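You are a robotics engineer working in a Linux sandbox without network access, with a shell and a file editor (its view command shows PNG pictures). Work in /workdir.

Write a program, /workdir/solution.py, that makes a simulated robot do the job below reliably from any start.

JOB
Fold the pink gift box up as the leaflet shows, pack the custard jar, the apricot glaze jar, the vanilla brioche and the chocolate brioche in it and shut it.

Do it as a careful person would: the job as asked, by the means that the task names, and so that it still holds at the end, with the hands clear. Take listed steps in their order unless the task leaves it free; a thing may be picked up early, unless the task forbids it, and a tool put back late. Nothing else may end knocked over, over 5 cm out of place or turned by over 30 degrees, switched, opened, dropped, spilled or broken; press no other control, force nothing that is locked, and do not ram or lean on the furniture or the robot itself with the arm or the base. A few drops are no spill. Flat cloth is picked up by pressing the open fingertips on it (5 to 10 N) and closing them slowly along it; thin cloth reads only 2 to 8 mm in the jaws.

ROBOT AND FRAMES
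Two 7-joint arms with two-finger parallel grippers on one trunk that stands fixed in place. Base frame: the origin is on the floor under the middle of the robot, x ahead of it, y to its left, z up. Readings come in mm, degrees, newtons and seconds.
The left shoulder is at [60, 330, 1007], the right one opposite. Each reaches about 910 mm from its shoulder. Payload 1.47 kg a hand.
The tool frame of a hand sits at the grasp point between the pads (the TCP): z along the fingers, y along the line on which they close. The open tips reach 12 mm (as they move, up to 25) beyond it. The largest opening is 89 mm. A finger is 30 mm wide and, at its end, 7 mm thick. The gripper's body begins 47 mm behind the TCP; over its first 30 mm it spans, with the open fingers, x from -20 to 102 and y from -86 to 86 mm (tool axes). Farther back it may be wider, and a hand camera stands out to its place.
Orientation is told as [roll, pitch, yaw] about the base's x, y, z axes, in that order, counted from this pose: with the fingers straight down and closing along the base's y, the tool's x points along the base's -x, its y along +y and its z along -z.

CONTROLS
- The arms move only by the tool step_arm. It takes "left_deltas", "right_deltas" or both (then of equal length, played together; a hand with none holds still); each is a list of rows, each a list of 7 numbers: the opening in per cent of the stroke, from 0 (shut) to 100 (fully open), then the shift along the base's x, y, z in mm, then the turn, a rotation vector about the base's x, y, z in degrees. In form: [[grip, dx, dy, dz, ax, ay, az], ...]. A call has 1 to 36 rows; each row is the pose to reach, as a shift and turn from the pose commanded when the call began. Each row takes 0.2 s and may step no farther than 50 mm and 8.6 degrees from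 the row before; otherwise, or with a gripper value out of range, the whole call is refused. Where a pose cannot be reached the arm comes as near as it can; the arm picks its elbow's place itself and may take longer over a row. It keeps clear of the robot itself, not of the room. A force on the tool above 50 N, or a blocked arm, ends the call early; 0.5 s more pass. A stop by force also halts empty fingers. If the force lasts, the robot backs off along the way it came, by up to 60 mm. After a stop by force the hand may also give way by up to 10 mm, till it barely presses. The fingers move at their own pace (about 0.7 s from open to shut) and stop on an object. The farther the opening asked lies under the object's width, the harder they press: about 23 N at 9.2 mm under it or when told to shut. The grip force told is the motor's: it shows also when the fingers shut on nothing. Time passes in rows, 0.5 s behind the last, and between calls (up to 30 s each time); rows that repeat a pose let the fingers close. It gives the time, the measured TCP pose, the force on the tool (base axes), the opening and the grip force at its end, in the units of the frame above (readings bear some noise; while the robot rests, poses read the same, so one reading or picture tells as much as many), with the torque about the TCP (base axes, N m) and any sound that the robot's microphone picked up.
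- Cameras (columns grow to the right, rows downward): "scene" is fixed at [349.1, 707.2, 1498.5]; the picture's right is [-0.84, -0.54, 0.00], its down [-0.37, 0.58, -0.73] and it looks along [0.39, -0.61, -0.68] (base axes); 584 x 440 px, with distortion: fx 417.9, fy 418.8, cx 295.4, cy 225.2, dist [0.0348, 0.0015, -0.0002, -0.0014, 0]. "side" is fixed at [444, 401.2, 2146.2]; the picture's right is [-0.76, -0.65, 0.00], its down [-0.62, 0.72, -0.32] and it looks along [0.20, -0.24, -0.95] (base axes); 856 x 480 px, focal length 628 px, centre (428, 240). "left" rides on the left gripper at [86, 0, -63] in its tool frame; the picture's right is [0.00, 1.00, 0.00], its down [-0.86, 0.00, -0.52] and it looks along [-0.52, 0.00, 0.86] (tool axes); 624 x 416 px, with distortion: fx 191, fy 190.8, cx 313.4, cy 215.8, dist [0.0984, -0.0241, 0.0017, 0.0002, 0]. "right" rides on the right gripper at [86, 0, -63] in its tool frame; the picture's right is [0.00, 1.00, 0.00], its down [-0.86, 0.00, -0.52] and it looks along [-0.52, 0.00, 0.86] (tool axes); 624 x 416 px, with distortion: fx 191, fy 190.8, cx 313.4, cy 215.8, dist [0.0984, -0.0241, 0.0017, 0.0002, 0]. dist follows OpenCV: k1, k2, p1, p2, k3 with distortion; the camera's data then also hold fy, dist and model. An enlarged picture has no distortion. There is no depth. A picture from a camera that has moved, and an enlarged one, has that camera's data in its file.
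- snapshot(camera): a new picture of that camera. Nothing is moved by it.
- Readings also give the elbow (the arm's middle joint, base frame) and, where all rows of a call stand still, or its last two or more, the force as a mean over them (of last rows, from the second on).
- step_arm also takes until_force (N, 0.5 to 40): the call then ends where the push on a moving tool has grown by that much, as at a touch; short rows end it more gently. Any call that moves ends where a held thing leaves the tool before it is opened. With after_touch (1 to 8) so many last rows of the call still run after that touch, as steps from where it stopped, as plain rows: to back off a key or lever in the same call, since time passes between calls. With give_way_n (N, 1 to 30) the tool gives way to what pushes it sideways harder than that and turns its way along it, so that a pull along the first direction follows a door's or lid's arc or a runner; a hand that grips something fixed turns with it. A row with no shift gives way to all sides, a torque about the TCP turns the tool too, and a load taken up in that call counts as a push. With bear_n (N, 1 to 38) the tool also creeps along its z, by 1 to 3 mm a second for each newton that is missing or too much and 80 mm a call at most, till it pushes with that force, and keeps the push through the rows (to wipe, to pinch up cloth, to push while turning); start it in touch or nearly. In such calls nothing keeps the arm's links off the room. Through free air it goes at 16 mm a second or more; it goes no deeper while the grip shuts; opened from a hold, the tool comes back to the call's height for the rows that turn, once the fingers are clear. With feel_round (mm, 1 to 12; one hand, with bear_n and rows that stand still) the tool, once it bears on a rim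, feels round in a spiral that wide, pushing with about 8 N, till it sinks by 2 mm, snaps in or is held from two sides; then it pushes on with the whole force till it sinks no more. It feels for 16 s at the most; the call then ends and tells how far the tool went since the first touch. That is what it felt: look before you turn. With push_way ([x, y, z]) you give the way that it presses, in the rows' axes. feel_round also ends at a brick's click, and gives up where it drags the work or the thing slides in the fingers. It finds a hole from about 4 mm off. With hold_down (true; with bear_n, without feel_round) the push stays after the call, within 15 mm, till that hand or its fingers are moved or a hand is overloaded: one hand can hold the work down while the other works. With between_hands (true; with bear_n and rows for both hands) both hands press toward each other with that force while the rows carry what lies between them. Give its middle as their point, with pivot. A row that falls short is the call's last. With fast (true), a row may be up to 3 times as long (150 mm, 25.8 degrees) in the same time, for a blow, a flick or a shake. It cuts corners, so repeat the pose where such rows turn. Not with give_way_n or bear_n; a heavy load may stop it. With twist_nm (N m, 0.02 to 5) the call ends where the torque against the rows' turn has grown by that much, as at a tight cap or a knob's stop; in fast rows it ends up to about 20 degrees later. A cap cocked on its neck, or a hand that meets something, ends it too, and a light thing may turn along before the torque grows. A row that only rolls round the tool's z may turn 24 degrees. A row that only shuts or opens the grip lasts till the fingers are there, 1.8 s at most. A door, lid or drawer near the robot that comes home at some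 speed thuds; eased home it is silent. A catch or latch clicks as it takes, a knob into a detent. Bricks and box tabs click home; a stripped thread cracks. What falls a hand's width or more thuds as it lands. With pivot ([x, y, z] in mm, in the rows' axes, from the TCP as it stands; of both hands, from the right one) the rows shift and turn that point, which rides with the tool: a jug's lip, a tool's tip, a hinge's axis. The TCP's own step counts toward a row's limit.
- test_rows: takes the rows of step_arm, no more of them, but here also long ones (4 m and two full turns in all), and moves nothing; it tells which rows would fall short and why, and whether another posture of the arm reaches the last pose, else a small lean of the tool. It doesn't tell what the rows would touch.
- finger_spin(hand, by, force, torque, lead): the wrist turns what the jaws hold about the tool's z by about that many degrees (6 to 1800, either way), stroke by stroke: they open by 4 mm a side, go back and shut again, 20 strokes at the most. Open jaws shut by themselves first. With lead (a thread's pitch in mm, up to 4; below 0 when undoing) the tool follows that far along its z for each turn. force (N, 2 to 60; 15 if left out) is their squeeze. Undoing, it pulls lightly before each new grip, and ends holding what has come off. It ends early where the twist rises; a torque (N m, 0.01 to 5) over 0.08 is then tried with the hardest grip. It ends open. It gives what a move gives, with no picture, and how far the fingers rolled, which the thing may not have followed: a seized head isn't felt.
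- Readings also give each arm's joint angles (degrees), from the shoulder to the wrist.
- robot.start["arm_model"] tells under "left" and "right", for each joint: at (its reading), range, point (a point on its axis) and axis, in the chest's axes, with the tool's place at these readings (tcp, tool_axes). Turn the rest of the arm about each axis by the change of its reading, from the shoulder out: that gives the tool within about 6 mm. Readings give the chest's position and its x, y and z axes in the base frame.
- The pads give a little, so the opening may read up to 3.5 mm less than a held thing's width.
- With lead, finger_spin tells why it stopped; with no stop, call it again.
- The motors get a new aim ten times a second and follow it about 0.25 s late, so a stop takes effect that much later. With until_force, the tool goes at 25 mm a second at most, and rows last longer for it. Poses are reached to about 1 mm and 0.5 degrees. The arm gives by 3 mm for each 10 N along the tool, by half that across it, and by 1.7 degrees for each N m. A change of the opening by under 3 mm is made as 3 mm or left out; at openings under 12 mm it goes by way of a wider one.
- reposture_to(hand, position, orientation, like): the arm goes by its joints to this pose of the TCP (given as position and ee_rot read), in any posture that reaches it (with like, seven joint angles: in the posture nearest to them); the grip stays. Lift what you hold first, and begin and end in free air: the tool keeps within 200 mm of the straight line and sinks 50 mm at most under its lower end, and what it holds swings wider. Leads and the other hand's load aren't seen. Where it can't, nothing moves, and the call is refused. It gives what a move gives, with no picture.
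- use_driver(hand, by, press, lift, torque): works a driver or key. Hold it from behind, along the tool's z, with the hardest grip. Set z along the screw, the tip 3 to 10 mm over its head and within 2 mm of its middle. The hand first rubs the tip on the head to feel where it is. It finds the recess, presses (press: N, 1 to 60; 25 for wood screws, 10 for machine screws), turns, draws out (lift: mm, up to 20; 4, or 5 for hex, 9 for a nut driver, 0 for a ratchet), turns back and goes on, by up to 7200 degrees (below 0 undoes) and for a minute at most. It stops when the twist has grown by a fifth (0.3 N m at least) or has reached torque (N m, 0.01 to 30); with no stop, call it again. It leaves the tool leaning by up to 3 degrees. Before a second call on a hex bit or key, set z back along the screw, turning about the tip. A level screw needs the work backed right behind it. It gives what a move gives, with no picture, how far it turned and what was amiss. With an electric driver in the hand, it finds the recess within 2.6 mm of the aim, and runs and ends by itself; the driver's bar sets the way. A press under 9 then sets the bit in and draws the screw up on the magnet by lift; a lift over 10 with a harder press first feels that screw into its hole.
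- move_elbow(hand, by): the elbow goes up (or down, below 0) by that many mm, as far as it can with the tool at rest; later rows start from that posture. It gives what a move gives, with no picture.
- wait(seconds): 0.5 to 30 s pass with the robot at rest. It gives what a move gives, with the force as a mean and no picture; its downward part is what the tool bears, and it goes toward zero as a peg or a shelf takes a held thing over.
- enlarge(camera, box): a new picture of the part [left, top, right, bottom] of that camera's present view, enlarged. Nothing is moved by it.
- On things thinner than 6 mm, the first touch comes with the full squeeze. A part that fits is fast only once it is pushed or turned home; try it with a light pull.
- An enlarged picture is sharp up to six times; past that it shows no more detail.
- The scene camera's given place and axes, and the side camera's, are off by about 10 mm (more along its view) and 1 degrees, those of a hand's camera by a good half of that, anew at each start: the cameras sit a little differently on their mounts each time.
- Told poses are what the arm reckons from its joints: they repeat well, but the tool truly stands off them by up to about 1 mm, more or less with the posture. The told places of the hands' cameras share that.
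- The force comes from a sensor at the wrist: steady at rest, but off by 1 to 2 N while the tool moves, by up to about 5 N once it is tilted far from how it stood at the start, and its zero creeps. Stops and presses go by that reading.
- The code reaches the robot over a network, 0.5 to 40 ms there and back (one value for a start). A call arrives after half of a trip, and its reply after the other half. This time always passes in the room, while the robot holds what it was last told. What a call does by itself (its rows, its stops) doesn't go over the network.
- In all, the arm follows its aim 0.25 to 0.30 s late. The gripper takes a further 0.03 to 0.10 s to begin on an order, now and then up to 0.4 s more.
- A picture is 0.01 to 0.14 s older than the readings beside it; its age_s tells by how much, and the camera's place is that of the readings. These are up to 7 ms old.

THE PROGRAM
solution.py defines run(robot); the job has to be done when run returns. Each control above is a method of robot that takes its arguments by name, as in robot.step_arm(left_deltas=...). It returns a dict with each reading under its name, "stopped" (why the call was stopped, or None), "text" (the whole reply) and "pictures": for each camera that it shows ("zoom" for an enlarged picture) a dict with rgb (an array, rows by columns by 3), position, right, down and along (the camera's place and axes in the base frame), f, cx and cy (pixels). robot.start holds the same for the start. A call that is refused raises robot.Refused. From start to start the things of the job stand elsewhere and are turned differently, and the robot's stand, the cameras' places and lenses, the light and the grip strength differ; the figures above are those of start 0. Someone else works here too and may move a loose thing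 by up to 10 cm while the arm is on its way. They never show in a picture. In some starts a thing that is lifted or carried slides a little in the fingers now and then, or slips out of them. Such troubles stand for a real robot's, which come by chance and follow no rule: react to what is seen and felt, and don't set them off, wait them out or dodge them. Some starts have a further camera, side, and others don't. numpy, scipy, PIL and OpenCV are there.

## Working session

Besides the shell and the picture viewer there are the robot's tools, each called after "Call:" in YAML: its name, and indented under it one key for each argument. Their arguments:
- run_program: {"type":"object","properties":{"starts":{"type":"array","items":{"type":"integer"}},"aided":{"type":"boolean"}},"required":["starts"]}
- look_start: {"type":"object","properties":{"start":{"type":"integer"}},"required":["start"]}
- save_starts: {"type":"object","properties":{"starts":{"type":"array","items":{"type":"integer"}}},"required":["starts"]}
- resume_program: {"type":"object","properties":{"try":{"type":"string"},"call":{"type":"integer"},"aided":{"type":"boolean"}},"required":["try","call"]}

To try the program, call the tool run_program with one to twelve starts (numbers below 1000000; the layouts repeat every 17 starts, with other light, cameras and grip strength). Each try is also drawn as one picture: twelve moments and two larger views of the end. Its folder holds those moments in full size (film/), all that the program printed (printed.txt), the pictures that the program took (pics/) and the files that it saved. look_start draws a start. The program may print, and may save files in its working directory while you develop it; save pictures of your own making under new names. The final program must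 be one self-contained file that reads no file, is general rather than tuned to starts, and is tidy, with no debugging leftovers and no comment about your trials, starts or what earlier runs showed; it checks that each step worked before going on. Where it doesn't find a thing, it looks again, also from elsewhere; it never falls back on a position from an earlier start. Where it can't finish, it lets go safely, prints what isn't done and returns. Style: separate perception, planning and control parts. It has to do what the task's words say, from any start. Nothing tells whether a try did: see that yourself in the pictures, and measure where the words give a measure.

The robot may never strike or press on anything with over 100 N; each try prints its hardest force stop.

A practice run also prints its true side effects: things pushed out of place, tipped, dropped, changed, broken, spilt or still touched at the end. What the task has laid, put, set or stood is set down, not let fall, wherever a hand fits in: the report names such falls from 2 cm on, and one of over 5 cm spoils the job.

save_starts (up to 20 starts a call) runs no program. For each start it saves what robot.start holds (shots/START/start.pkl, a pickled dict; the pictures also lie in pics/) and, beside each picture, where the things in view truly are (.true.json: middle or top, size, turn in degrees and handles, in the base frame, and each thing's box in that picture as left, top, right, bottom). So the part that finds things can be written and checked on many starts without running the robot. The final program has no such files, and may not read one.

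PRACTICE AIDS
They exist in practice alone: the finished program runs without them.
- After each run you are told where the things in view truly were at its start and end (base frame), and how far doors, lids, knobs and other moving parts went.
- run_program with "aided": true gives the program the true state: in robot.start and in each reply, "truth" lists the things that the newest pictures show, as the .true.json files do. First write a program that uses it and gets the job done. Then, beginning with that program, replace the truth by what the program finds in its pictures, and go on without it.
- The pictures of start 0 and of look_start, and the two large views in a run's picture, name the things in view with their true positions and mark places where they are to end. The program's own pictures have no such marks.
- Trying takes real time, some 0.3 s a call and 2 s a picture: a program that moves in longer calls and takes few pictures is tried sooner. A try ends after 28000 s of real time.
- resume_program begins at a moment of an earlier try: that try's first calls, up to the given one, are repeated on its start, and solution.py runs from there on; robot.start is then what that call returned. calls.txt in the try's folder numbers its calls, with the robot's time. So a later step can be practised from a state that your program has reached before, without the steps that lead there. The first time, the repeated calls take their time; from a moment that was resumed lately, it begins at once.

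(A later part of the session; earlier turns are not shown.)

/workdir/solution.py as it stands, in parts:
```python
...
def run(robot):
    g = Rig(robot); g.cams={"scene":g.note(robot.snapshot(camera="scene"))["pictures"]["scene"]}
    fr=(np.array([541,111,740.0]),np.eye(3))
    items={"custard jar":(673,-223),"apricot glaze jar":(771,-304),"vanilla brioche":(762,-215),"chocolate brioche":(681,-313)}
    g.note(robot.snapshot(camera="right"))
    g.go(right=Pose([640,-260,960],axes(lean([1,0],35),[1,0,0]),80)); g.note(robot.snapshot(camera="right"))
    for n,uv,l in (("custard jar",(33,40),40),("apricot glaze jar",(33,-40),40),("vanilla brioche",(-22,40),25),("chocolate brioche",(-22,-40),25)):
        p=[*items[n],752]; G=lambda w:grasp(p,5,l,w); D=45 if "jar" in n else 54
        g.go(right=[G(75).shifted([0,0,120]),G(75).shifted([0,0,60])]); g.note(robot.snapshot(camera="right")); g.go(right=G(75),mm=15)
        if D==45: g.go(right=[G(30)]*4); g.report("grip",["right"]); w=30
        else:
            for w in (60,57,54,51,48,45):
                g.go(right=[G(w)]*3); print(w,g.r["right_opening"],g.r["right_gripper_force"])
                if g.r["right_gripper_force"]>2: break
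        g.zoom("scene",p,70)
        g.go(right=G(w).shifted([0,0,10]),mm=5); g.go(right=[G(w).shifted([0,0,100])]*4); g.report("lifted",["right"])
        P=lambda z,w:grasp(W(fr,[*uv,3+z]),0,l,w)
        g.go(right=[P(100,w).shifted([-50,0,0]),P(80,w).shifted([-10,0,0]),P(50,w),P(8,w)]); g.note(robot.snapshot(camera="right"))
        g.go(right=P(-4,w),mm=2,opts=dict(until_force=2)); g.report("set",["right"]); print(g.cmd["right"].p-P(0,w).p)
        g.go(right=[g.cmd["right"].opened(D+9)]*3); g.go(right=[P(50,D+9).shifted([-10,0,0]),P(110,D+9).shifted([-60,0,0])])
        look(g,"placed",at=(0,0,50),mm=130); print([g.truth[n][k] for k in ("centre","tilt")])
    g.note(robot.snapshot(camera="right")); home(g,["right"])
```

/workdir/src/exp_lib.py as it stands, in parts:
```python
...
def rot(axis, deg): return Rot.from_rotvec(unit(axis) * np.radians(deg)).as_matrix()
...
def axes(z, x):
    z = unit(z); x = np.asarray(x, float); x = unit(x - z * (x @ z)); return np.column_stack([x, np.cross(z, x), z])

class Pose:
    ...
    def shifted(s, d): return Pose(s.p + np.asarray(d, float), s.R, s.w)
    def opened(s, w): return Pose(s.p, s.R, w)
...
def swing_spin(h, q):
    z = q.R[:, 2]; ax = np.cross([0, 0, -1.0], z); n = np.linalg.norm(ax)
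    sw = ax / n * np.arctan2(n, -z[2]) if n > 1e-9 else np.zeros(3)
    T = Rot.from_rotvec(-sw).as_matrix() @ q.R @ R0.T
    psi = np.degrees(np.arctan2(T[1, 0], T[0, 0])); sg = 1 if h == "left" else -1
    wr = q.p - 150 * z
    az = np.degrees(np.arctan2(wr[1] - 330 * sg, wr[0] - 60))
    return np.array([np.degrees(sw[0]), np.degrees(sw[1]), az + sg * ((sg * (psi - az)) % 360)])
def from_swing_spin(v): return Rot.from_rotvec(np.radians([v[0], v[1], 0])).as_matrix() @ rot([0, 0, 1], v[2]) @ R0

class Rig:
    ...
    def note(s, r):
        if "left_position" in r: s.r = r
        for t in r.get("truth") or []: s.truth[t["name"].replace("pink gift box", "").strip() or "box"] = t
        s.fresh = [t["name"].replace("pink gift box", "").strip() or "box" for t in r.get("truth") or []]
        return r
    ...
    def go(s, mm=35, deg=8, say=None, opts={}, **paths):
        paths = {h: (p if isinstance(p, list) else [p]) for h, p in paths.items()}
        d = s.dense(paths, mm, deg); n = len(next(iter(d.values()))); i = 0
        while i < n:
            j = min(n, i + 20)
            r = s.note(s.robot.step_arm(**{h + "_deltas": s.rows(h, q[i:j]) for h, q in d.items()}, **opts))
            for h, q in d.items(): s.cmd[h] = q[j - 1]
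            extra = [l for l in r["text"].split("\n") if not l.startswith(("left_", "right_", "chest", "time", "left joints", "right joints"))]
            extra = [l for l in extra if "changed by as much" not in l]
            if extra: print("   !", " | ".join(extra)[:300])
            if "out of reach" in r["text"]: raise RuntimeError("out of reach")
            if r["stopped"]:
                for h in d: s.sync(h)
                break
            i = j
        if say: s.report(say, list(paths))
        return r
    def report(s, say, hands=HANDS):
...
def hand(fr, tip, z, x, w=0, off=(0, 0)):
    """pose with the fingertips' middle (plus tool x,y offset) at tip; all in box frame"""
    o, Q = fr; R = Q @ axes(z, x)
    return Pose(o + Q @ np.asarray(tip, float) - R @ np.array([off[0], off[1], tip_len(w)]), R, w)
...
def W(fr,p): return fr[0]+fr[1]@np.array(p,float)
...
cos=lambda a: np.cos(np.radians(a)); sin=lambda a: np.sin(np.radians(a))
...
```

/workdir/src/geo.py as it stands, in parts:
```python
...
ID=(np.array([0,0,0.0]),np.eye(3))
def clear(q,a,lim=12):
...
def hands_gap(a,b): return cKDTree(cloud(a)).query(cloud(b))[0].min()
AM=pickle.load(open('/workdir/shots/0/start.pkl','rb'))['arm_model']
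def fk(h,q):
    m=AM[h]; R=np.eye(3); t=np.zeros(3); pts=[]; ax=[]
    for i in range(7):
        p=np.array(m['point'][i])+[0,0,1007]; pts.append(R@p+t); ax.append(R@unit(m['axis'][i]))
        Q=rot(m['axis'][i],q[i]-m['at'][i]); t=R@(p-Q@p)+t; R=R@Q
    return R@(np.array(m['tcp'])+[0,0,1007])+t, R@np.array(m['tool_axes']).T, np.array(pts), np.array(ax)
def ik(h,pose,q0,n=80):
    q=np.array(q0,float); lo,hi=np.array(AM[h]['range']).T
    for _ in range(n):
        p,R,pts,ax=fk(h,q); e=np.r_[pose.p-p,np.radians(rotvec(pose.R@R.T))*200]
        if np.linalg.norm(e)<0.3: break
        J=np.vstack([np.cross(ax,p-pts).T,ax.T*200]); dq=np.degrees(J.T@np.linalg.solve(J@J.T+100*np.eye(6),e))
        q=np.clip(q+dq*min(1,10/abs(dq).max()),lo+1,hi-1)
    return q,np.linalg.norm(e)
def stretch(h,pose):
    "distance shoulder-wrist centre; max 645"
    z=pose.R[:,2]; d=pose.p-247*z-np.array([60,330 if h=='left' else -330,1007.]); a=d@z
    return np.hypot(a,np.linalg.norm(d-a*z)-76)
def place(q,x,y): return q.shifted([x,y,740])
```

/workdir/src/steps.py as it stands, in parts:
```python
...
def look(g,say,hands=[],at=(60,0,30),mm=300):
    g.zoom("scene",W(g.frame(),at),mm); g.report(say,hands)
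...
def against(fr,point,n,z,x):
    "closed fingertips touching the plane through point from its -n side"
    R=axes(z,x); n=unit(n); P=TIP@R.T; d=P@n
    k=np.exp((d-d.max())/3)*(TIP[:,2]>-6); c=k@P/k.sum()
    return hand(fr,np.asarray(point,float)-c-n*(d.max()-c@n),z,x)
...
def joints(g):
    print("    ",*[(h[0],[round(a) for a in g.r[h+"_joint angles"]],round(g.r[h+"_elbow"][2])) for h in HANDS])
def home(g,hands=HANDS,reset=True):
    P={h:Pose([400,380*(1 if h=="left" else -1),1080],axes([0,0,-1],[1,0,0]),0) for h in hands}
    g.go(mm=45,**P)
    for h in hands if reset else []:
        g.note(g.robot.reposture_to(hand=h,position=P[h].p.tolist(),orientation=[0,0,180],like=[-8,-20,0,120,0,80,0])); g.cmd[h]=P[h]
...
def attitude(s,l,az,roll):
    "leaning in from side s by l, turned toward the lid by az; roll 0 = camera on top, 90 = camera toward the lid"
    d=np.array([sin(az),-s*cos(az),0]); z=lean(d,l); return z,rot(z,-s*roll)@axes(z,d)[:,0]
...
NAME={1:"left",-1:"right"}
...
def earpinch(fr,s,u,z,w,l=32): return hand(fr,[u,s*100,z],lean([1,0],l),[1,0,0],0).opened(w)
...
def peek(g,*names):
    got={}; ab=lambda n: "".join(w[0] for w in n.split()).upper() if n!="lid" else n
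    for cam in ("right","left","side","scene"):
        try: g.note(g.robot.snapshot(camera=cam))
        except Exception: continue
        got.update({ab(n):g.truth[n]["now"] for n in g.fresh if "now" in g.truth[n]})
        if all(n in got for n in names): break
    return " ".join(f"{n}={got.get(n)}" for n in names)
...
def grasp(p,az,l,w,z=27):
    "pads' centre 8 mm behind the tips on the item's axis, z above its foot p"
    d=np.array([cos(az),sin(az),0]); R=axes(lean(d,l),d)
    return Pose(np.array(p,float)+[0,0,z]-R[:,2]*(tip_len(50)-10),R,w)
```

View /workdir/view/s.png

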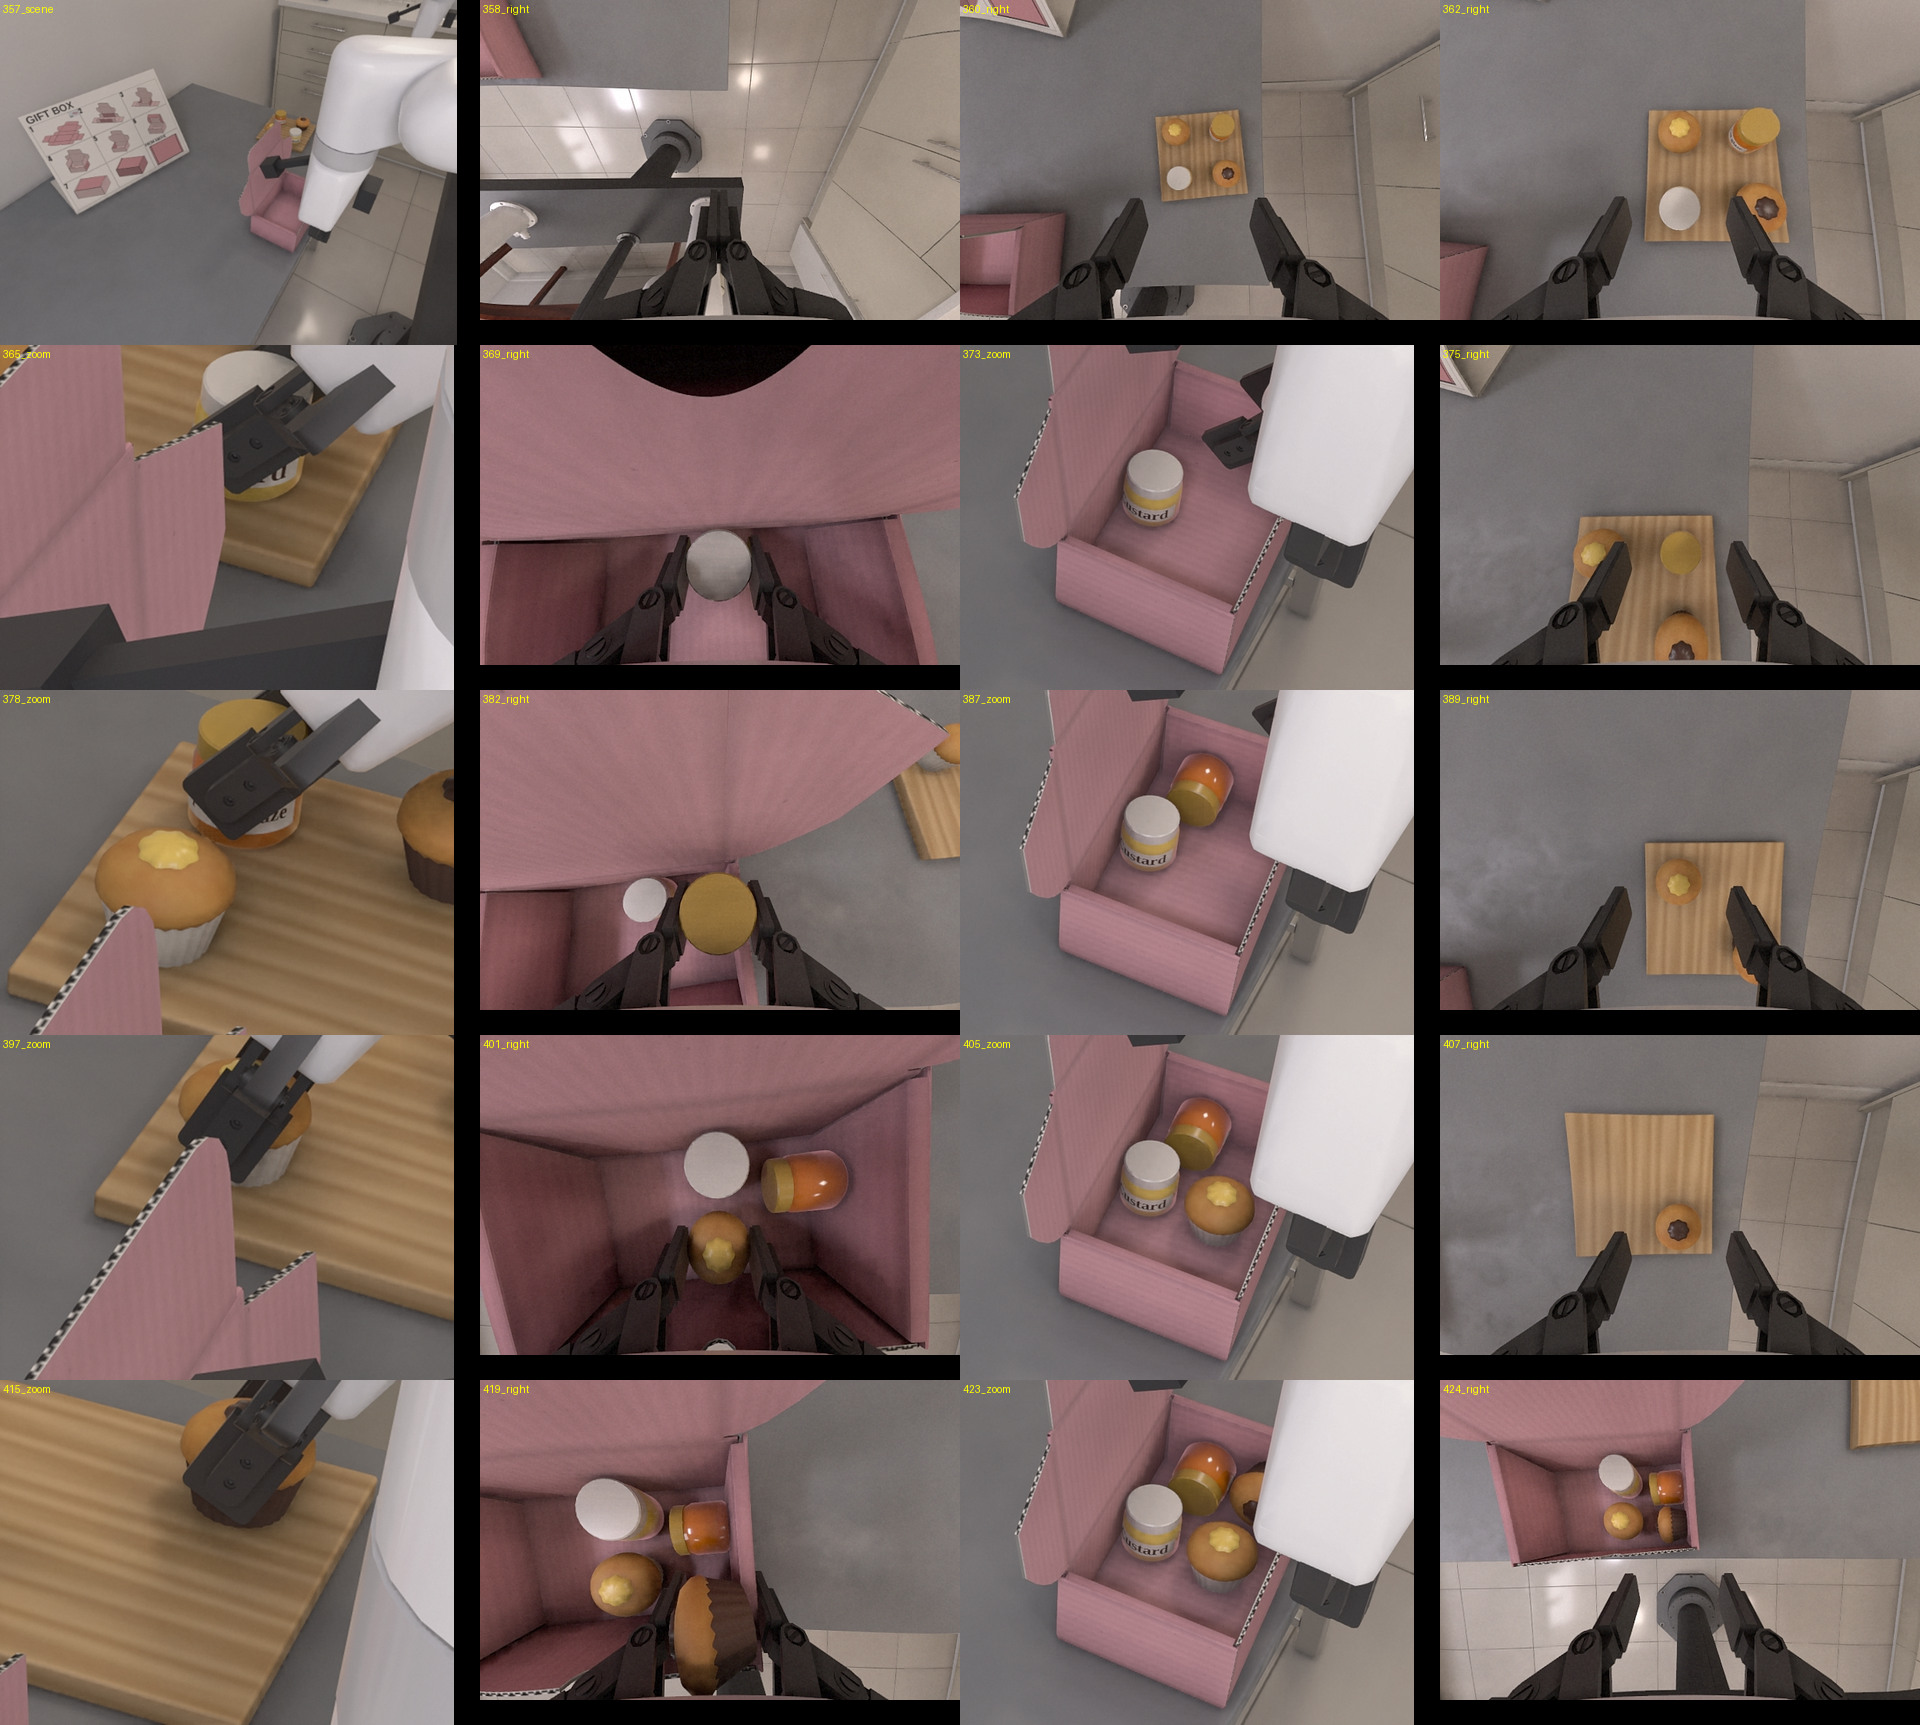

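```bash
cd /workdir
cat >> src/steps.py <<'EOF'
def lidframes(lid,tf=0,wing=0,s=1):
    def turn(T,h,d,a):
        Q=rot(np.cross([d[0],d[1],0],[0,0,1]),a); H=np.array([h[0],h[1],1.5]); return T[0]@Q,T[0]@(H-Q@H)+T[1]
    L=turn(turn((np.eye(3),np.zeros(3)),(64,0),(1,0),89.5),(134,0),(1,0),lid)
    return L,turn(L,(258,0),(1,0),tf),turn(L,(0,92*s),(0,s),wing)
def panel_pinch(fr,T,uv,back,cam,w):
    q=hand(fr,T[0]@np.array([*uv,1.5])+T[1],-T[0]@np.array([*back,0]),T[0]@np.array([*cam,0]),0); return q.opened(w)
def tuckpinch(fr,lid,tf,w,lam=55,out=0,r=36,v=58):
    return panel_pinch(fr,lidframes(lid,tf)[1],(258+r+out*cos(lam),-v-out*sin(lam)),(cos(lam),-sin(lam)),(sin(lam),cos(lam)),w)
def wingpinch(fr,s,lid,wing,w,lam=38,out=0,a=76,d=34):
    return panel_pinch(fr,lidframes(lid,0,wing,s)[2],(134+a+out*sin(lam),s*(92+d+out*cos(lam))),(sin(lam),s*cos(lam)),(cos(lam),-s*sin(lam)),w)
EOF
cd src; cat > /tmp/t.py <<'EOF'
from geo import *
exec(open('steps.py').read())
A=dict(FW=90,BW=89.5,**{s+n:90 for s in 'LR' for n in ('FE','BE','OW','WT','IW')})
def arm(h,poses,x,y,q):
    out=[]
    for p in poses:
        q,e=ik(h,place(p,x,y),q,200); pts=fk(h,q)[2]
        out.append(f"{np.round(q).astype(int)} e{e:.0f} zmin{pts[3:,2].min()-740:.0f}")
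    return out
from exp_lib import Rig
def path(h,p0,p1,n=12):
    a,b=swing_spin(h,p0),swing_spin(h,p1); return [Pose(p0.p+t*(p1.p-p0.p),from_swing_spin(a+t*(b-a)),0) for t in np.linspace(0,1,n)]
def fromhome(h,p):
    q=np.array([-8,-20,0,120,0,80,0.]); P=Pose([400,380*(1 if h=='left' else -1),1080],axes([0,0,-1],[1,0,0]),0)
    for x in path(h,P,p): q,e=ik(h,x,q,200)
    return q
for lam,lend in ((55,-20),(40,-30),(0,-40)):
    print('lam',lam)
    K=[(np.interp(tf,[60,140],[-8,lend]),tf) for tf in range(0,141,20)]
    P=[tuckpinch(ID,l,tf,3,lam,v=58 if lam else 30) for l,tf in K]
    for (l,tf),p,o in zip(K,P,arm('right',P,541,111,fromhome('right',place(P[0],541,111)))):
        print(tf,np.round(p.p),round(stretch('right',place(p,541,111))),o,clear(p,dict(A,lid=l,TF=tf),8),'gap',round(hands_gap(p,earpinch(ID,1,0,45,10))))
K=[(-8,0),(-8,30),(-4,60),(5,90),(20,95),(35,93),(45,92),(52,91)]
for s in (1,-1):
    h=NAME[s]; P=[wingpinch(ID,s,l,b,3) for l,b in K]
    for (l,b),p,o in zip(K,P,arm(h,P,541,111,fromhome(h,place(P[0],541,111)))):
        print(l,b,np.round(p.p),round(stretch(h,place(p,541,111))),o,clear(p,dict(A,lid=l,TF=80,LLW=b,RLW=b),8))
EOF
PYTHONPATH=. python3 /tmp/t.py; python3 -c "
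from geo import *; print(AM['left']['range'])"
```

```text
lam 55
0 [ 90. -78. 244.] 549 [ 11  33  10  84  57  63 -95] e0 zmin329 f+/TF:-0 f-/TF:0 gap 150
20 [ 73. -78. 243.] 488 [  11   23   13  101   66   46 -118] e0 zmin327 f+/TF:-0 f-/TF:0 gap 145
40 [ 57. -78. 237.] 433 [  10   17   18  111   86   33 -151] e0 zmin310 f+/TF:-0 f-/TF:-0 gap 140
60 [ 44. -78. 225.] 394 [  93   39  -76  122  128   62 -174] e0 zmin279 f+/TF:-0 f-/TF:-0 gap 135
80 [ 43. -78. 211.] 384 [ 101   74  -86  130  159   81 -174] e0 zmin243 f+/TF:-0 f-/TF:-0 gap 122
100 [ 46. -78. 195.] 386 [ 103   92  -82  131  174   83 -174] e59 zmin188 f+/TF:-0 f-/TF:-0 gap 113
120 [ 53. -78. 179.] 399 [ 107  103  -76  133  174   78 -174] e177 zmin124 f+/TF:-0 f-/TF:-0 gap 105
140 [ 65. -78. 163.] 426 [ 115  117  -70  134  174   68 -174] e271 zmin85 f+/TF:-0 f-/lid:8 f-/TF:-0 body/RLW:2 gap 107
lam 40
0 [ 91. -74. 248.] 582 [ 12  36  13  74  36  66 -78] e0 zmin362 f+/TF:-0 f-/TF:0 gap 147
20 [ 72. -74. 248.] 505 [ 13  21  16  99  41  40 -95] e0 zmin360 f+/TF:-0 f-/TF:0 gap 141
40 [ 54. -74. 241.] 435 [  11   15   25  113   61   15 -124] e0 zmin339 f+/TF:-0 f-/TF:0 gap 136
60 [ 40. -74. 228.] 387 [  98   29  -69  119  125   31 -174] e0 zmin300 f+/TF:-0 f-/TF:-0 gap 105
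80 [ 45. -74. 214.] 385 [ 109   64  -85  126  152   52 -174] e0 zmin261 f+/TF:-0 f-/TF:-0 gap 93
100 [ 52. -74. 197.] 401 [ 110   90  -84  127  174   57 -174] e16 zmin214 f+/TF:-0 f-/TF:-0 gap 83
120 [ 63. -74. 179.] 405 [ 112  112  -82  126  174   54 -174] e119 zmin150 f+/TF:-0 f-/TF:-0 gap 72
140 [ 76. -74. 160.] 422 [ 113  117  -81  121  174   45 -174] e145 zmin127 f+/TF:-0 f-/TF:-0 gap 72
lam 0
0 [ 92. -30. 254.] 702 [ 33  59   6  25   0  98 -54] e35 zmin375 f+/TF:-0 f-/TF:0 gap 116
20 [ 71. -30. 253.] 614 [ 38  39   1  61  -8  72 -49] e0 zmin400 f+/TF:-0 f-/TF:0 gap 107
40 [ 51. -30. 246.] 530 [ 48  23  -6  92 -27  43 -31] e0 zmin373 f+/TF:-0 f-/TF:0 gap 89
60 [ 36. -30. 232.] 465 [ 62  20 -19 106 -64  31   6] e0 zmin325 f+/TF:-0 f-/TF:-0 gap 45
80 [ 46. -30. 217.] 451 [ 69  24 -26 107 -87  33  30] e0 zmin284 f+/TF:-0 f-/TF:-0 gap 31
100 [ 58. -30. 199.] 448 [  73   30  -29  107 -104   41   51] e0 zmin237 f+/TF:-0 f-/TF:0 gap 18
120 [ 71. -30. 179.] 459 [  75   39  -30  106 -113   52   65] e0 zmin185 f+/TF:0 f-/TF:-0 gap 7
140 [ 86. -30. 156.] 482 [  75   51  -30  101 -116   64   74] e0 zmin131 f+/TF:-0 f-/TF:-0 gap 7
-8 0 [ 78. 145. 161.] 524 [  -7   33   -5   92   52   82 -118] e0 zmin253 f+/LLW:-0 f-/LLW:-0
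-8 30 [ 52. 138. 165.] 396 [   0   12   -6  123   67   52 -110] e0 zmin265 f+/LLW:0 f-/LLW:-0
-4 60 [ 26. 119. 166.] 293 [  10    1    2  137  105   15 -116] e0 zmin266 f+/LLW:0 f-/LLW:-0
5 90 [  4.  92. 158.] 260 [  22    0   -9  137  174   12 -174] e52 zmin245 f+/LLW:-0 f-/LLW:-0
20 95 [-16.  87. 140.] 242 [ -10   -3   35  155  174   42 -174] e145 zmin187 f+/LLW:-0 f-/LLW:-0
35 93 [-31.  89. 116.] 237 [ -39   14   66  167  174   80 -174] e198 zmin149 f+/LLW:-0 f-/LLW:0
45 92 [-37.  90.  99.] 250 [ -19   33   42  163  174  108 -174] e168 zmin113 f+/LLW:-0 f-/LLW:-0 f-/LWT:8 f-/LIW:8 link/LOW:7 link/LWT:8 link/LIW:8
52 91 [-40.  91.  87.] 271 [  -7   44   29  158  174  123 -174] e145 zmin75 f+/LLW:-0 f+/LWT:5 f+/LIW:5 f-/LFE:0 f-/LLW:-0 f-/LOW:0 f-/LWT:-1 f-/LIW:-1 link/FW:-1 link/LFE:-1 link/LOW:-1 link/LWT:-1 link/LIW:1 body/table:-24
-8 0 [  78. -145.  161.] 516 [   7   33    7   94   57   62 -106] e0 zmin253 f+/RLW:-0 f-/RLW:-0
-8 30 [  52. -138.  165.] 413 [ 15  18  10 117  77  28 -98] e0 zmin265 f+/RLW:-0 f-/RLW:0
-4 60 [  26. -119.  166.] 366 [  51   19  -13  111  141   -3 -130] e0 zmin266 f+/RLW:-0 f-/RLW:0
5 90 [  4. -92. 158.] 383 [ 100   54  -64   98  174  -18 -111] e0 zmin241 f+/RLW:-0 f-/RLW:-0
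20 95 [-16. -87. 140.] 375 [112  78 -73 100 174 -18 -85] e0 zmin187 f+/RLW:-0 f-/RLW:-0
35 93 [-31. -89. 116.] 371 [120 103 -76 101 174 -19 -64] e0 zmin101 f+/RLW:0 f-/RLW:-0
45 92 [-37. -90.  99.] 384 [120 117 -75  95 170 -26 -49] e0 zmin23 f+/RLW:-0 f+/RWT:8 f+/RIW:8 f-/RLW:-0 link/ROW:7 link/RWT:8 link/RIW:8
52 91 [-40. -91.  87.] 399 [116 117 -66  92 143 -36 -21] e0 zmin-39 f+/RFE:0 f+/RLW:-0 f+/ROW:0 f+/RWT:-1 f+/RIW:-1 f-/RLW:-0 f-/RWT:5 f-/RIW:5 link/FW:-1 link/RFE:-1 link/ROW:-1 link/RWT:-1 link/RIW:1 body/table:-24
[[-175.0, 175.0], [-116.0, 118.0], [-175.0, 175.0], [-3.0, 181.0], [-175.0, 175.0], [-95.0, 178.0], [-175.0, 175.0]]
```

```bash
cd /workdir/src; cat >> steps.py <<'EOF'
def tuckpinch(fr,lid,tf,w,lam=55,out=0,r=36,v=58,s=-1):
    return panel_pinch(fr,lidframes(lid,tf)[1],(258+r+out*cos(lam),s*(v+out*sin(lam))),(cos(lam),s*sin(lam)),(-sin(lam),s*cos(lam)),w)
EOF
cat > /tmp/h.py <<'EOF'
from geo import *
exec(open('steps.py').read())
A=dict(FW=90,BW=89.5,**{s+n:90 for s in 'LR' for n in ('FE','BE','OW','WT','IW')})
def arm(h,poses,x,y,q):
    out=[]
    for p in poses:
        q,e=ik(h,place(p,x,y),q,200); pts=fk(h,q)[2]
        out.append(f"{np.round(q).astype(int)} e{e:.0f} zmin{pts[3:,2].min()-740:.0f}")
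    return out
def path(h,p0,p1,n=12):
    a,b=swing_spin(h,p0),swing_spin(h,p1); return [Pose(p0.p+t*(p1.p-p0.p),from_swing_spin(a+t*(b-a)),0) for t in np.linspace(0,1,n)]
def fromhome(h,p):
    q=np.array([-8,-20,0,120,0,80,0.]); P=Pose([400,380*(1 if h=='left' else -1),1080],axes([0,0,-1],[1,0,0]),0)
    for x in path(h,P,p): q,e=ik(h,x,q,200)
    return q
EOF
cat > /tmp/t.py <<'EOF'
exec(open('/tmp/h.py').read())
for lam,lend,s,y in ((55,-25,-1,111),(55,-25,-1,200),(55,-25,1,111),(45,-30,-1,111)):
    print('lam',lam,s,y); h=NAME[s]
    K=[(np.interp(tf,[60,140],[-8,lend]),tf) for tf in (0,40,80,100,120,140)]
    P=[tuckpinch(ID,l,tf,3,lam,s=s) for l,tf in K]
    for (l,tf),p,o in zip(K,P,arm(h,P,541,y,fromhome(h,place(P[0],541,y)))):
        print(tf,np.round(p.p),round(stretch(h,place(p,541,y))),o,clear(p,dict(A,lid=l,TF=tf),8),'gap',round(hands_gap(p,earpinch(ID,-s,0,45,10))))
EOF
PYTHONPATH=. python3 /tmp/t.py
```

```text
lam 55 -1 111
0 [ 90. -78. 244.] 549 [ 6 34 16 84 53 61 87] e0 zmin329 f+/TF:0 f-/TF:-0 gap 150
40 [ 57. -78. 237.] 433 [  3  18  26 112  85  31  29] e0 zmin310 f+/TF:-0 f-/TF:-0 gap 140
80 [ 46. -78. 212.] 387 [  4  18  25 120 134  38 -47] e0 zmin245 f+/TF:-0 f-/TF:-0 gap 135
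100 [ 51. -78. 196.] 391 [  5  23  22 123 142  52 -70] e0 zmin207 f+/TF:-0 f-/TF:-0 gap 134
120 [ 60. -78. 179.] 403 [  5  31  19 122 143  66 -88] e0 zmin166 f+/TF:-0 f-/TF:-0 gap 135
140 [ 73. -78. 163.] 428 [   6   41   16  117  139   79 -103] e0 zmin127 f+/lid:8 f+/TF:-0 f-/TF:0 body/RLW:2 gap 136
lam 55 -1 200
0 [ 90. -78. 244.] 578 [13 41 20 74 49 55 95] e0 zmin329 f+/TF:0 f-/TF:-0 gap 150
40 [ 57. -78. 237.] 473 [  6  28  37 101  78  17  35] e0 zmin310 f+/TF:-0 f-/TF:-0 gap 140
80 [ 46. -78. 212.] 438 [ 12  27  28 107 145  29 -57] e0 zmin245 f+/TF:-0 f-/TF:-0 gap 135
100 [ 51. -78. 196.] 444 [ 14  30  23 111 152  45 -77] e0 zmin207 f+/TF:-0 f-/TF:-0 gap 134
120 [ 60. -78. 179.] 452 [ 16  37  20 112 152  60 -93] e0 zmin166 f+/TF:-0 f-/TF:-0 gap 135
140 [ 73. -78. 163.] 472 [  17   45   16  107  148   74 -105] e0 zmin127 f+/lid:8 f+/TF:-0 f-/TF:0 body/RLW:2 gap 136
lam 55 1 111
0 [ 90.  78. 244.] 534 [-7 28  2 89 53 83 72] e0 zmin329 f+/TF:-0 f-/TF:0 gap 150
40 [ 57.  78. 237.] 401 [ -8   9   6 121  75  59  23] e0 zmin310 f+/TF:-0 f-/TF:-0 gap 140
80 [ 46.  78. 212.] 333 [-10   9   6 134 105  62 -34] e0 zmin245 f+/TF:-0 f-/TF:-0 gap 135
100 [ 51.  78. 196.] 334 [-11  15   6 134 113  71 -57] e0 zmin207 f+/TF:-0 f-/TF:-0 gap 134
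120 [ 60.  78. 179.] 352 [-13  25   5 131 116  82 -77] e0 zmin166 f+/TF:-0 f-/TF:-0 gap 135
140 [ 73.  78. 163.] 387 [-14  36   5 124 115  93 -94] e0 zmin127 f+/TF:0 f-/lid:8 f-/TF:-0 body/LLW:2 gap 136
lam 45 -1 111
0 [ 91. -75. 247.] 570 [ 8 35 17 78 40 63 98] e0 zmin352 f+/TF:0 f-/TF:-0 gap 148
40 [ 55. -75. 240.] 433 [  4  16  30 113  71  18  44] e0 zmin330 f+/TF:0 f-/TF:-0 gap 137
80 [ 46. -75. 213.] 385 [ 12  16  21 119 152  28 -57] e0 zmin257 f+/TF:-0 f-/TF:-0 gap 133
100 [ 54. -75. 197.] 395 [ 13  20  17 123 159  46 -77] e0 zmin215 f+/TF:-0 f-/TF:-0 gap 133
120 [ 64. -75. 179.] 404 [ 14  28  15 124 160  64 -90] e0 zmin170 f+/TF:-0 f-/TF:0 gap 134
140 [ 77. -75. 161.] 423 [  15   39   11  120  156   81 -102] e0 zmin125 f+/TF:-0 f-/TF:-0 gap 135
```

```bash
cd /workdir; sed -i 's/extra = \[l for l in extra if "changed by as much" not in l\]/extra = [l for l in extra if "changed by as much" not in l and "stops so far" not in l]/' src/exp_lib.py
cat >> src/steps.py <<'EOF'
def pack(g,fr,items):
    for n,uv,l in (("custard jar",(33,40),40),("apricot glaze jar",(33,-40),40),("vanilla brioche",(-22,40),25),("chocolate brioche",(-22,-40),25)):
        p=[*items[n],752]; G=lambda w:grasp(p,5,l,w); D=45 if "jar" in n else 54
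        P=lambda z,w,u=None,v=None:grasp(W(fr,[uv[0] if u is None else u,uv[1] if v is None else v,3+z]),0,l,w)
        g.go(right=[P(110,75,-40,-230),G(75).shifted([0,0,100]),G(75).shifted([0,0,50])]); g.go(right=G(75),mm=15)
        w=30 if D==45 else 45
        g.go(right=[G(w)]*4); g.go(right=G(w).shifted([0,0,10]),mm=5)
        g.go(right=[G(w).shifted([0,0,75]),P(90,w,-25,-230),P(90,w,-25),P(78,w,uv[0]-12 if D==45 else uv[0]),P(50,w),P(8,w)],mm=30)
        g.go(right=P(-4,w),mm=2,opts=dict(until_force=2)); g.report("set",["right"]); print(np.round(g.cmd["right"].p-P(0,w).p,1))
        g.go(right=[g.cmd["right"].opened(D+9)]*3); g.go(right=[P(50,D+9).shifted([-10,0,0]),P(100,D+9,-40)])
    g.note(g.robot.snapshot(camera="right")); print([(t["centre"],t["tilt"]) for n,t in g.truth.items() if n in items])
def wallhold(g,s,fr):
    h=NAME[s]; P=lambda u,z,w:earpinch(fr,s,u,z,w).shifted(fr[1]@[0,-0.5*s,0])
    g.go(**{h:[P(-45,130,30),P(-10,50,30)]}); g.go(**{h:[P(-10,50,0)]*4}); g.go(**{h:P(-10,47,0)})
def wallfree(g,s,fr):
    h=NAME[s]; g.go(**{h:[g.cmd[h].opened(30)]*3}); g.go(**{h:earpinch(fr,s,-55,130,30)})
def wingpush(fr,s,lid,b,a=82,d=46,att=(55,0,90)):
    R,t=lidframes(lid,0,b,s)[2]
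    return against(fr,R@np.array([134+a,s*(92+d),0])+t,R[:,2],*attitude(s,*att))
EOF
cat > /tmp/e.py <<'EOF'
def run(robot):
    g = Rig(robot); g.cams={"scene":g.note(robot.snapshot(camera="scene"))["pictures"]["scene"]}
    fr=(np.array([541,111,740.0]),np.eye(3))
    pack(g,fr,{"custard jar":(673,-223),"apricot glaze jar":(771,-304),"vanilla brioche":(762,-215),"chocolate brioche":(681,-313)})
    home(g); L=lambda say,h="right":look(g,say,[h],at=(40,0,130),mm=170)
    wallhold(g,1,fr); L("held","left")
    T=lambda tf,w=0,out=0,lid=None:tuckpinch(fr,np.interp(tf,[60,140],[-8,-25]) if lid is None else lid,tf,w,50,out)
    g.go(right=[T(0,50,90),T(0,50)]); g.go(right=[T(0)]*4); L("pinched")
    for a,b in ((0,45),(45,90),(90,120),(120,142)): g.go(right=[T(x) for x in np.linspace(a,b,8)],mm=10); L(f"tf{b}")
    g.note(robot.wait(seconds=15)); joints(g)
    g.go(right=[T(x,lid=np.interp(x,[80,142],[-10,-25])) for x in np.linspace(142,80,10)]); g.go(right=[T(80,30,lid=-10)]*3); g.go(right=T(80,30,90,lid=-10)); L("creased")
    home(g,["right"])
    K=lambda b:wingpush(fr,-1,-10,b); out=np.array([0,-60,0.0])
    g.go(right=[K(-25).shifted(out+[0,0,60]),K(-25).shifted(out),K(-25)])
    for a,b in ((-25,45),(45,100),(100,125),(125,140),(140,155),(155,60)): g.go(right=[K(x) for x in np.linspace(a,b,8)],mm=10); L(f"w{b}"); print(peek(g,"RLW","lid"))
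    g.go(right=K(60).shifted(out)); L("free")
EOF
cat src/exp_lib.py src/steps.py /tmp/e.py > solution.py
```

```text
(no output)
```

Call:
resume_program:
  try: "037_start0"
  call: 308
  aided: true

```text
start 0: the program ran to its end; ended at 791 s after 84 calls; force stops 0; side effects: giftbox left side is still touched; giftbox left inner is still touched; picture: runs/039_start0/film.png
truly, at the start (base frame, mm): pink gift box middle [562.0, 131.0, 741.0], turned -84.0 degrees; custard jar middle [673.0, -223.0, 774.0], turned -175.0 degrees; pink gift box inside top [566.0, 132.0, 743.0], turned -84.0 degrees; apricot glaze jar middle [771.0, -304.0, 774.0], turned -175.0 degrees; vanilla brioche middle [762.0, -215.0, 774.0], turned 5.0 degrees; chocolate brioche middle [681.0, -313.0, 774.0], turned 5.0 degrees; pink gift box front wall middle [463.0, 121.0, 741.0], turned to 0.0 degrees (shut 90.0, open 0.0); pink gift box right front ear middle [477.0, -7.0, 741.0], turned to 0.0 degrees (shut 90.0, open 0.0); pink gift box left front ear middle [451.0, 249.0, 741.0], turned to -0.0 degrees (shut 90.0, open 0.0); pink gift box right outer wall middle [576.0, -7.0, 741.0], turned to 0.0 degrees (shut 90.0, open 0.0); pink gift box left outer wall middle [548.0, 270.0, 741.0], turned to 0.0 degrees (shut 90.0, open 0.0); pink gift box right wall top middle [580.0, -46.0, 741.0], turned to 0.0 degrees (shut 90.0, open 0.0); pink gift box back wall middle [661.0, 141.0, 741.0], turned to -0.0 degrees (shut 90.0, open 0.0); pink gift box left wall top middle [544.0, 308.0, 741.0], turned to 0.0 degrees (shut 90.0, open 0.0); pink gift box right inner wall middle [584.0, -84.0, 741.0], turned to 0.0 degrees (shut 90.0, open 0.0); pink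 gift box right back ear middle [673.0, 13.0, 741.0], turned to 0.0 degrees (shut 90.0, open 0.0)
truly, at the end (base frame, mm): pink gift box middle [537.0, 110.0, 742.0], turned -90.0 degrees; custard jar middle [569.0, 147.0, 765.0], turned 178.0 degrees; pink gift box inside top [541.0, 110.0, 743.0], turned -90.0 degrees; apricot glaze jar middle [565.0, 67.0, 765.0], turned 179.0 degrees; vanilla brioche middle [515.0, 152.0, 765.0], turned 0.0 degrees; chocolate brioche middle [515.0, 68.0, 765.0], turned 0.0 degrees; pink gift box left wall top middle [537.0, 210.0, 813.0], turned to 94.1 degrees (shut 90.0, open 0.0); pink gift box left outer wall middle [537.0, 214.0, 778.0], turned to 89.7 degrees (shut 90.0, open 0.0); pink gift box right lid wing middle [596.0, -9.0, 875.0], turned to 0.7 degrees (shut 90.0, open 0.0); pink gift box left lid wing middle [595.0, 229.0, 876.0], turned to 4.4 degrees (shut 90.0, open 0.0); pink gift box front wall middle [472.0, 110.0, 777.0], turned to 89.9 degrees (shut 90.0, open 0.0); pink gift box back wall middle [600.0, 110.0, 777.0], turned to 91.0 degrees (shut 90.0, open 0.0); pink gift box lid middle [596.0, 110.0, 875.0], turned to 1.6 degrees (shut 90.0, open 0.0); pink gift box right wall top middle [536.0, 10.0, 812.0], turned to 93.6 degrees (shut 90.0, open 0.0); pink gift box right back ear middle [571.0, 10.0, 775.0], turned to 89.6 degrees (shut 90.0, open 0.0); pink gift box right outer wall middle [536.0, 7.0, 777.0], turned to 89.6 degrees (shut 90.0, open 0.0)
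truly, parts that move: pink gift box front wall turns from 90 (shut) to 0 (open) degrees: 0 at the start, 0 to 89.9 on the way, 89.9 at the end; pink gift box right front ear turns from 90 (shut) to 0 (open) degrees: 0 at the start, 0 to 89.6 on the way, 89.6 at the end; pink gift box left front ear turns from 90 (shut) to 0 (open) degrees: -0 at the start, -0 to 89.6 on the way, 89.6 at the end; pink gift box right outer wall turns from 90 (shut) to 0 (open) degrees: 0 at the start, 0 to 89.6 on the way, 89.6 at the end; pink gift box left outer wall turns from 90 (shut) to 0 (open) degrees: 0 at the start, 0 to 90.3 on the way, 89.7 at the end; pink gift box right wall top turns from 90 (shut) to 0 (open) degrees: 0 at the start, 0 to 93.7 on the way, 93.6 at the end; pink gift box back wall turns from 90 (shut) to 0 (open) degrees: -0 at the start, -0 to 91.1 on the way, 91 at the end; pink gift box left wall top turns from 90 (shut) to 0 (open) degrees: 0 at the start, 0 to 94.4 on the way, 94.1 at the end
OW=90 LWT=94 lid=-8 RFE=90 RIW=86 RWT=94
[-0.3 -0.2  2.1]
set #36 lF(0.0,-0.3,0.4) rF(-0.1,0.4,0.1) w47.2 g3.5 | 540,113,741 y-91 t0 BW=89 FW=90 LFE=90 LIW=85 lid=-8 RBE=90 RFE=90 RIW=86 ROW=90 RWT=94
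[0.7 0.8 2.7]
[([571.0, 146.0, 765.0], 0), ([570.0, 67.0, 765.0], 0), ([517.0, 150.0, 765.0], 0), ([519.0, 67.0, 765.0], 0)]
held #46 lF(-3.0,0.3,7.4) e(0.4,-0.4,3.2) w9.4 g22.9 rF(0.1,0.0,0.0) | 538,110,742 y-90 t0 BW=89 FW=90 LBE=90 LFE=90 LIW=86 LLW=4 LOW=90 LWT=94 lid=-8 RIW=86
pinched #49 lF(-0.3,-0.2,5.7) rF(-0.2,0.9,-0.4) w2.8 g20.1 | 539,110,742 y-90 t0 FW=90 LBE=90 LFE=90 LIW=86 LLW=4 LOW=90 LWT=94 lid=-9
tf45 #51 lF(1.5,-1.6,5.6) rF(-1.5,1.5,1.8) w3.1 g20.5 | 540,109,741 y-90 t0 FW=90 LBE=90 LFE=90 LIW=86 LLW=4 LOW=90 LWT=94 lid=-6 TF=43
tf90 #53 lF(3.8,-1.8,2.9) rF(-0.8,1.3,3.1) e(0.8,-0.1,1.6) w2.8 g20.0 | 540,109,742 y-90 t0 FW=90 LBE=90 LFE=90 LIW=86 LLW=4 LOW=90 LWT=94 lid=-12 TF=89
tf120 #55 lF(0.7,-2.1,6.4) rF(-1.0,0.9,4.4) e(0.4,-0.3,2.8) w2.8 g19.9 | 540,109,742 y-90 t0 FW=90 LBE=90 LFE=90 LIW=86 LLW=4 LOW=90 LWT=94 lid=-17 TF=119
tf142 #57 lF(1.6,-2.0,4.4) rF(-0.1,0.9,5.5) e(0.6,-0.3,3.7) w3.1 g20.2 | 540,109,742 y-90 t0 FW=90 LBE=90 LFE=90 LIW=86 LOW=90 LWT=94 lid=-20 RWT=94 TF=141
     ('l', [-109, -19, 121, 150, -29, -14, 49], 1275) ('r', [13, 41, 10, 119, 147, 86, -106], 1194)
creased #62 lF(0.7,-0.8,5.2) rF(0.0,0.1,-0.5) | 538,110,742 y-90 t0 BW=89 FW=90 LBE=90 LFE=90 LIW=86 LLW=4 LOW=90 LWT=94 lid=-9
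w45 #67 lF(-0.3,0.9,2.4) rF(1.2,-0.9,-0.1) | 536,111,742 y-91 t0 BW=91 FW=90 LBE=90 LFE=90 LIW=86 LLW=4 LOW=90 LWT=94 RLW=7 RWT=94
RLW=7.4 lid=2.9
w100 #70 lF(-6.5,3.7,5.7) rF(7.9,-6.2,1.1) e(6.6,-6.4,2.6) | 527,111,742 y-94 t0 BW=91 FW=90 LLW=4 LOW=90 LWT=94 lid=15 RBE=90 RLW=7 RWT=94 TF=80
RLW=6.3 lid=15.1
w125 #73 lF(-6.1,5.2,0.7) rF(6.4,-3.7,2.5) e(5.2,-4.0,3.1) | 526,113,742 y-95 t0 BW=91 FW=90 LIW=86 LLW=4 LOW=90 LWT=94 lid=16 RWT=94 TF=80
RLW=1.4 lid=15.7
w140 #76 lF(-5.9,3.0,1.4) rF(4.6,-2.7,1.0) e(3.4,-2.6,2.3) | 528,111,742 y-94 t0 BW=91 FW=90 LIW=86 LLW=4 LOW=90 LWT=94 lid=15 RWT=94 TF=80
RLW=1.4 lid=15.4
w155 #79 lF(-4.4,1.2,1.7) rF(3.2,-1.9,0.2) e(1.1,-1.0,1.3) | 531,110,742 y-92 t0 BW=91 FW=90 LIW=86 LLW=4 LOW=90 LWT=94 lid=15 RWT=94 TF=80
RLW=1.4 lid=15.1
w60 #82 lF(-1.7,-0.4,0.6) rF(1.4,0.4,-0.4) | 534,110,742 y-91 t0 BW=91 FW=90 LLW=4 LOW=90 LWT=94 lid=8 RBE=90 RLW=4 ROW=90 RWT=94
RLW=4.1 lid=8.3
free #85 lF(0.4,-0.3,0.6) rF(-0.2,-0.3,-0.5) | 537,110,742 y-90 t0 BW=91 FW=90 LLW=4 LOW=90 LWT=94 lid=2 RBE=90 ROW=90 RWT=94
```

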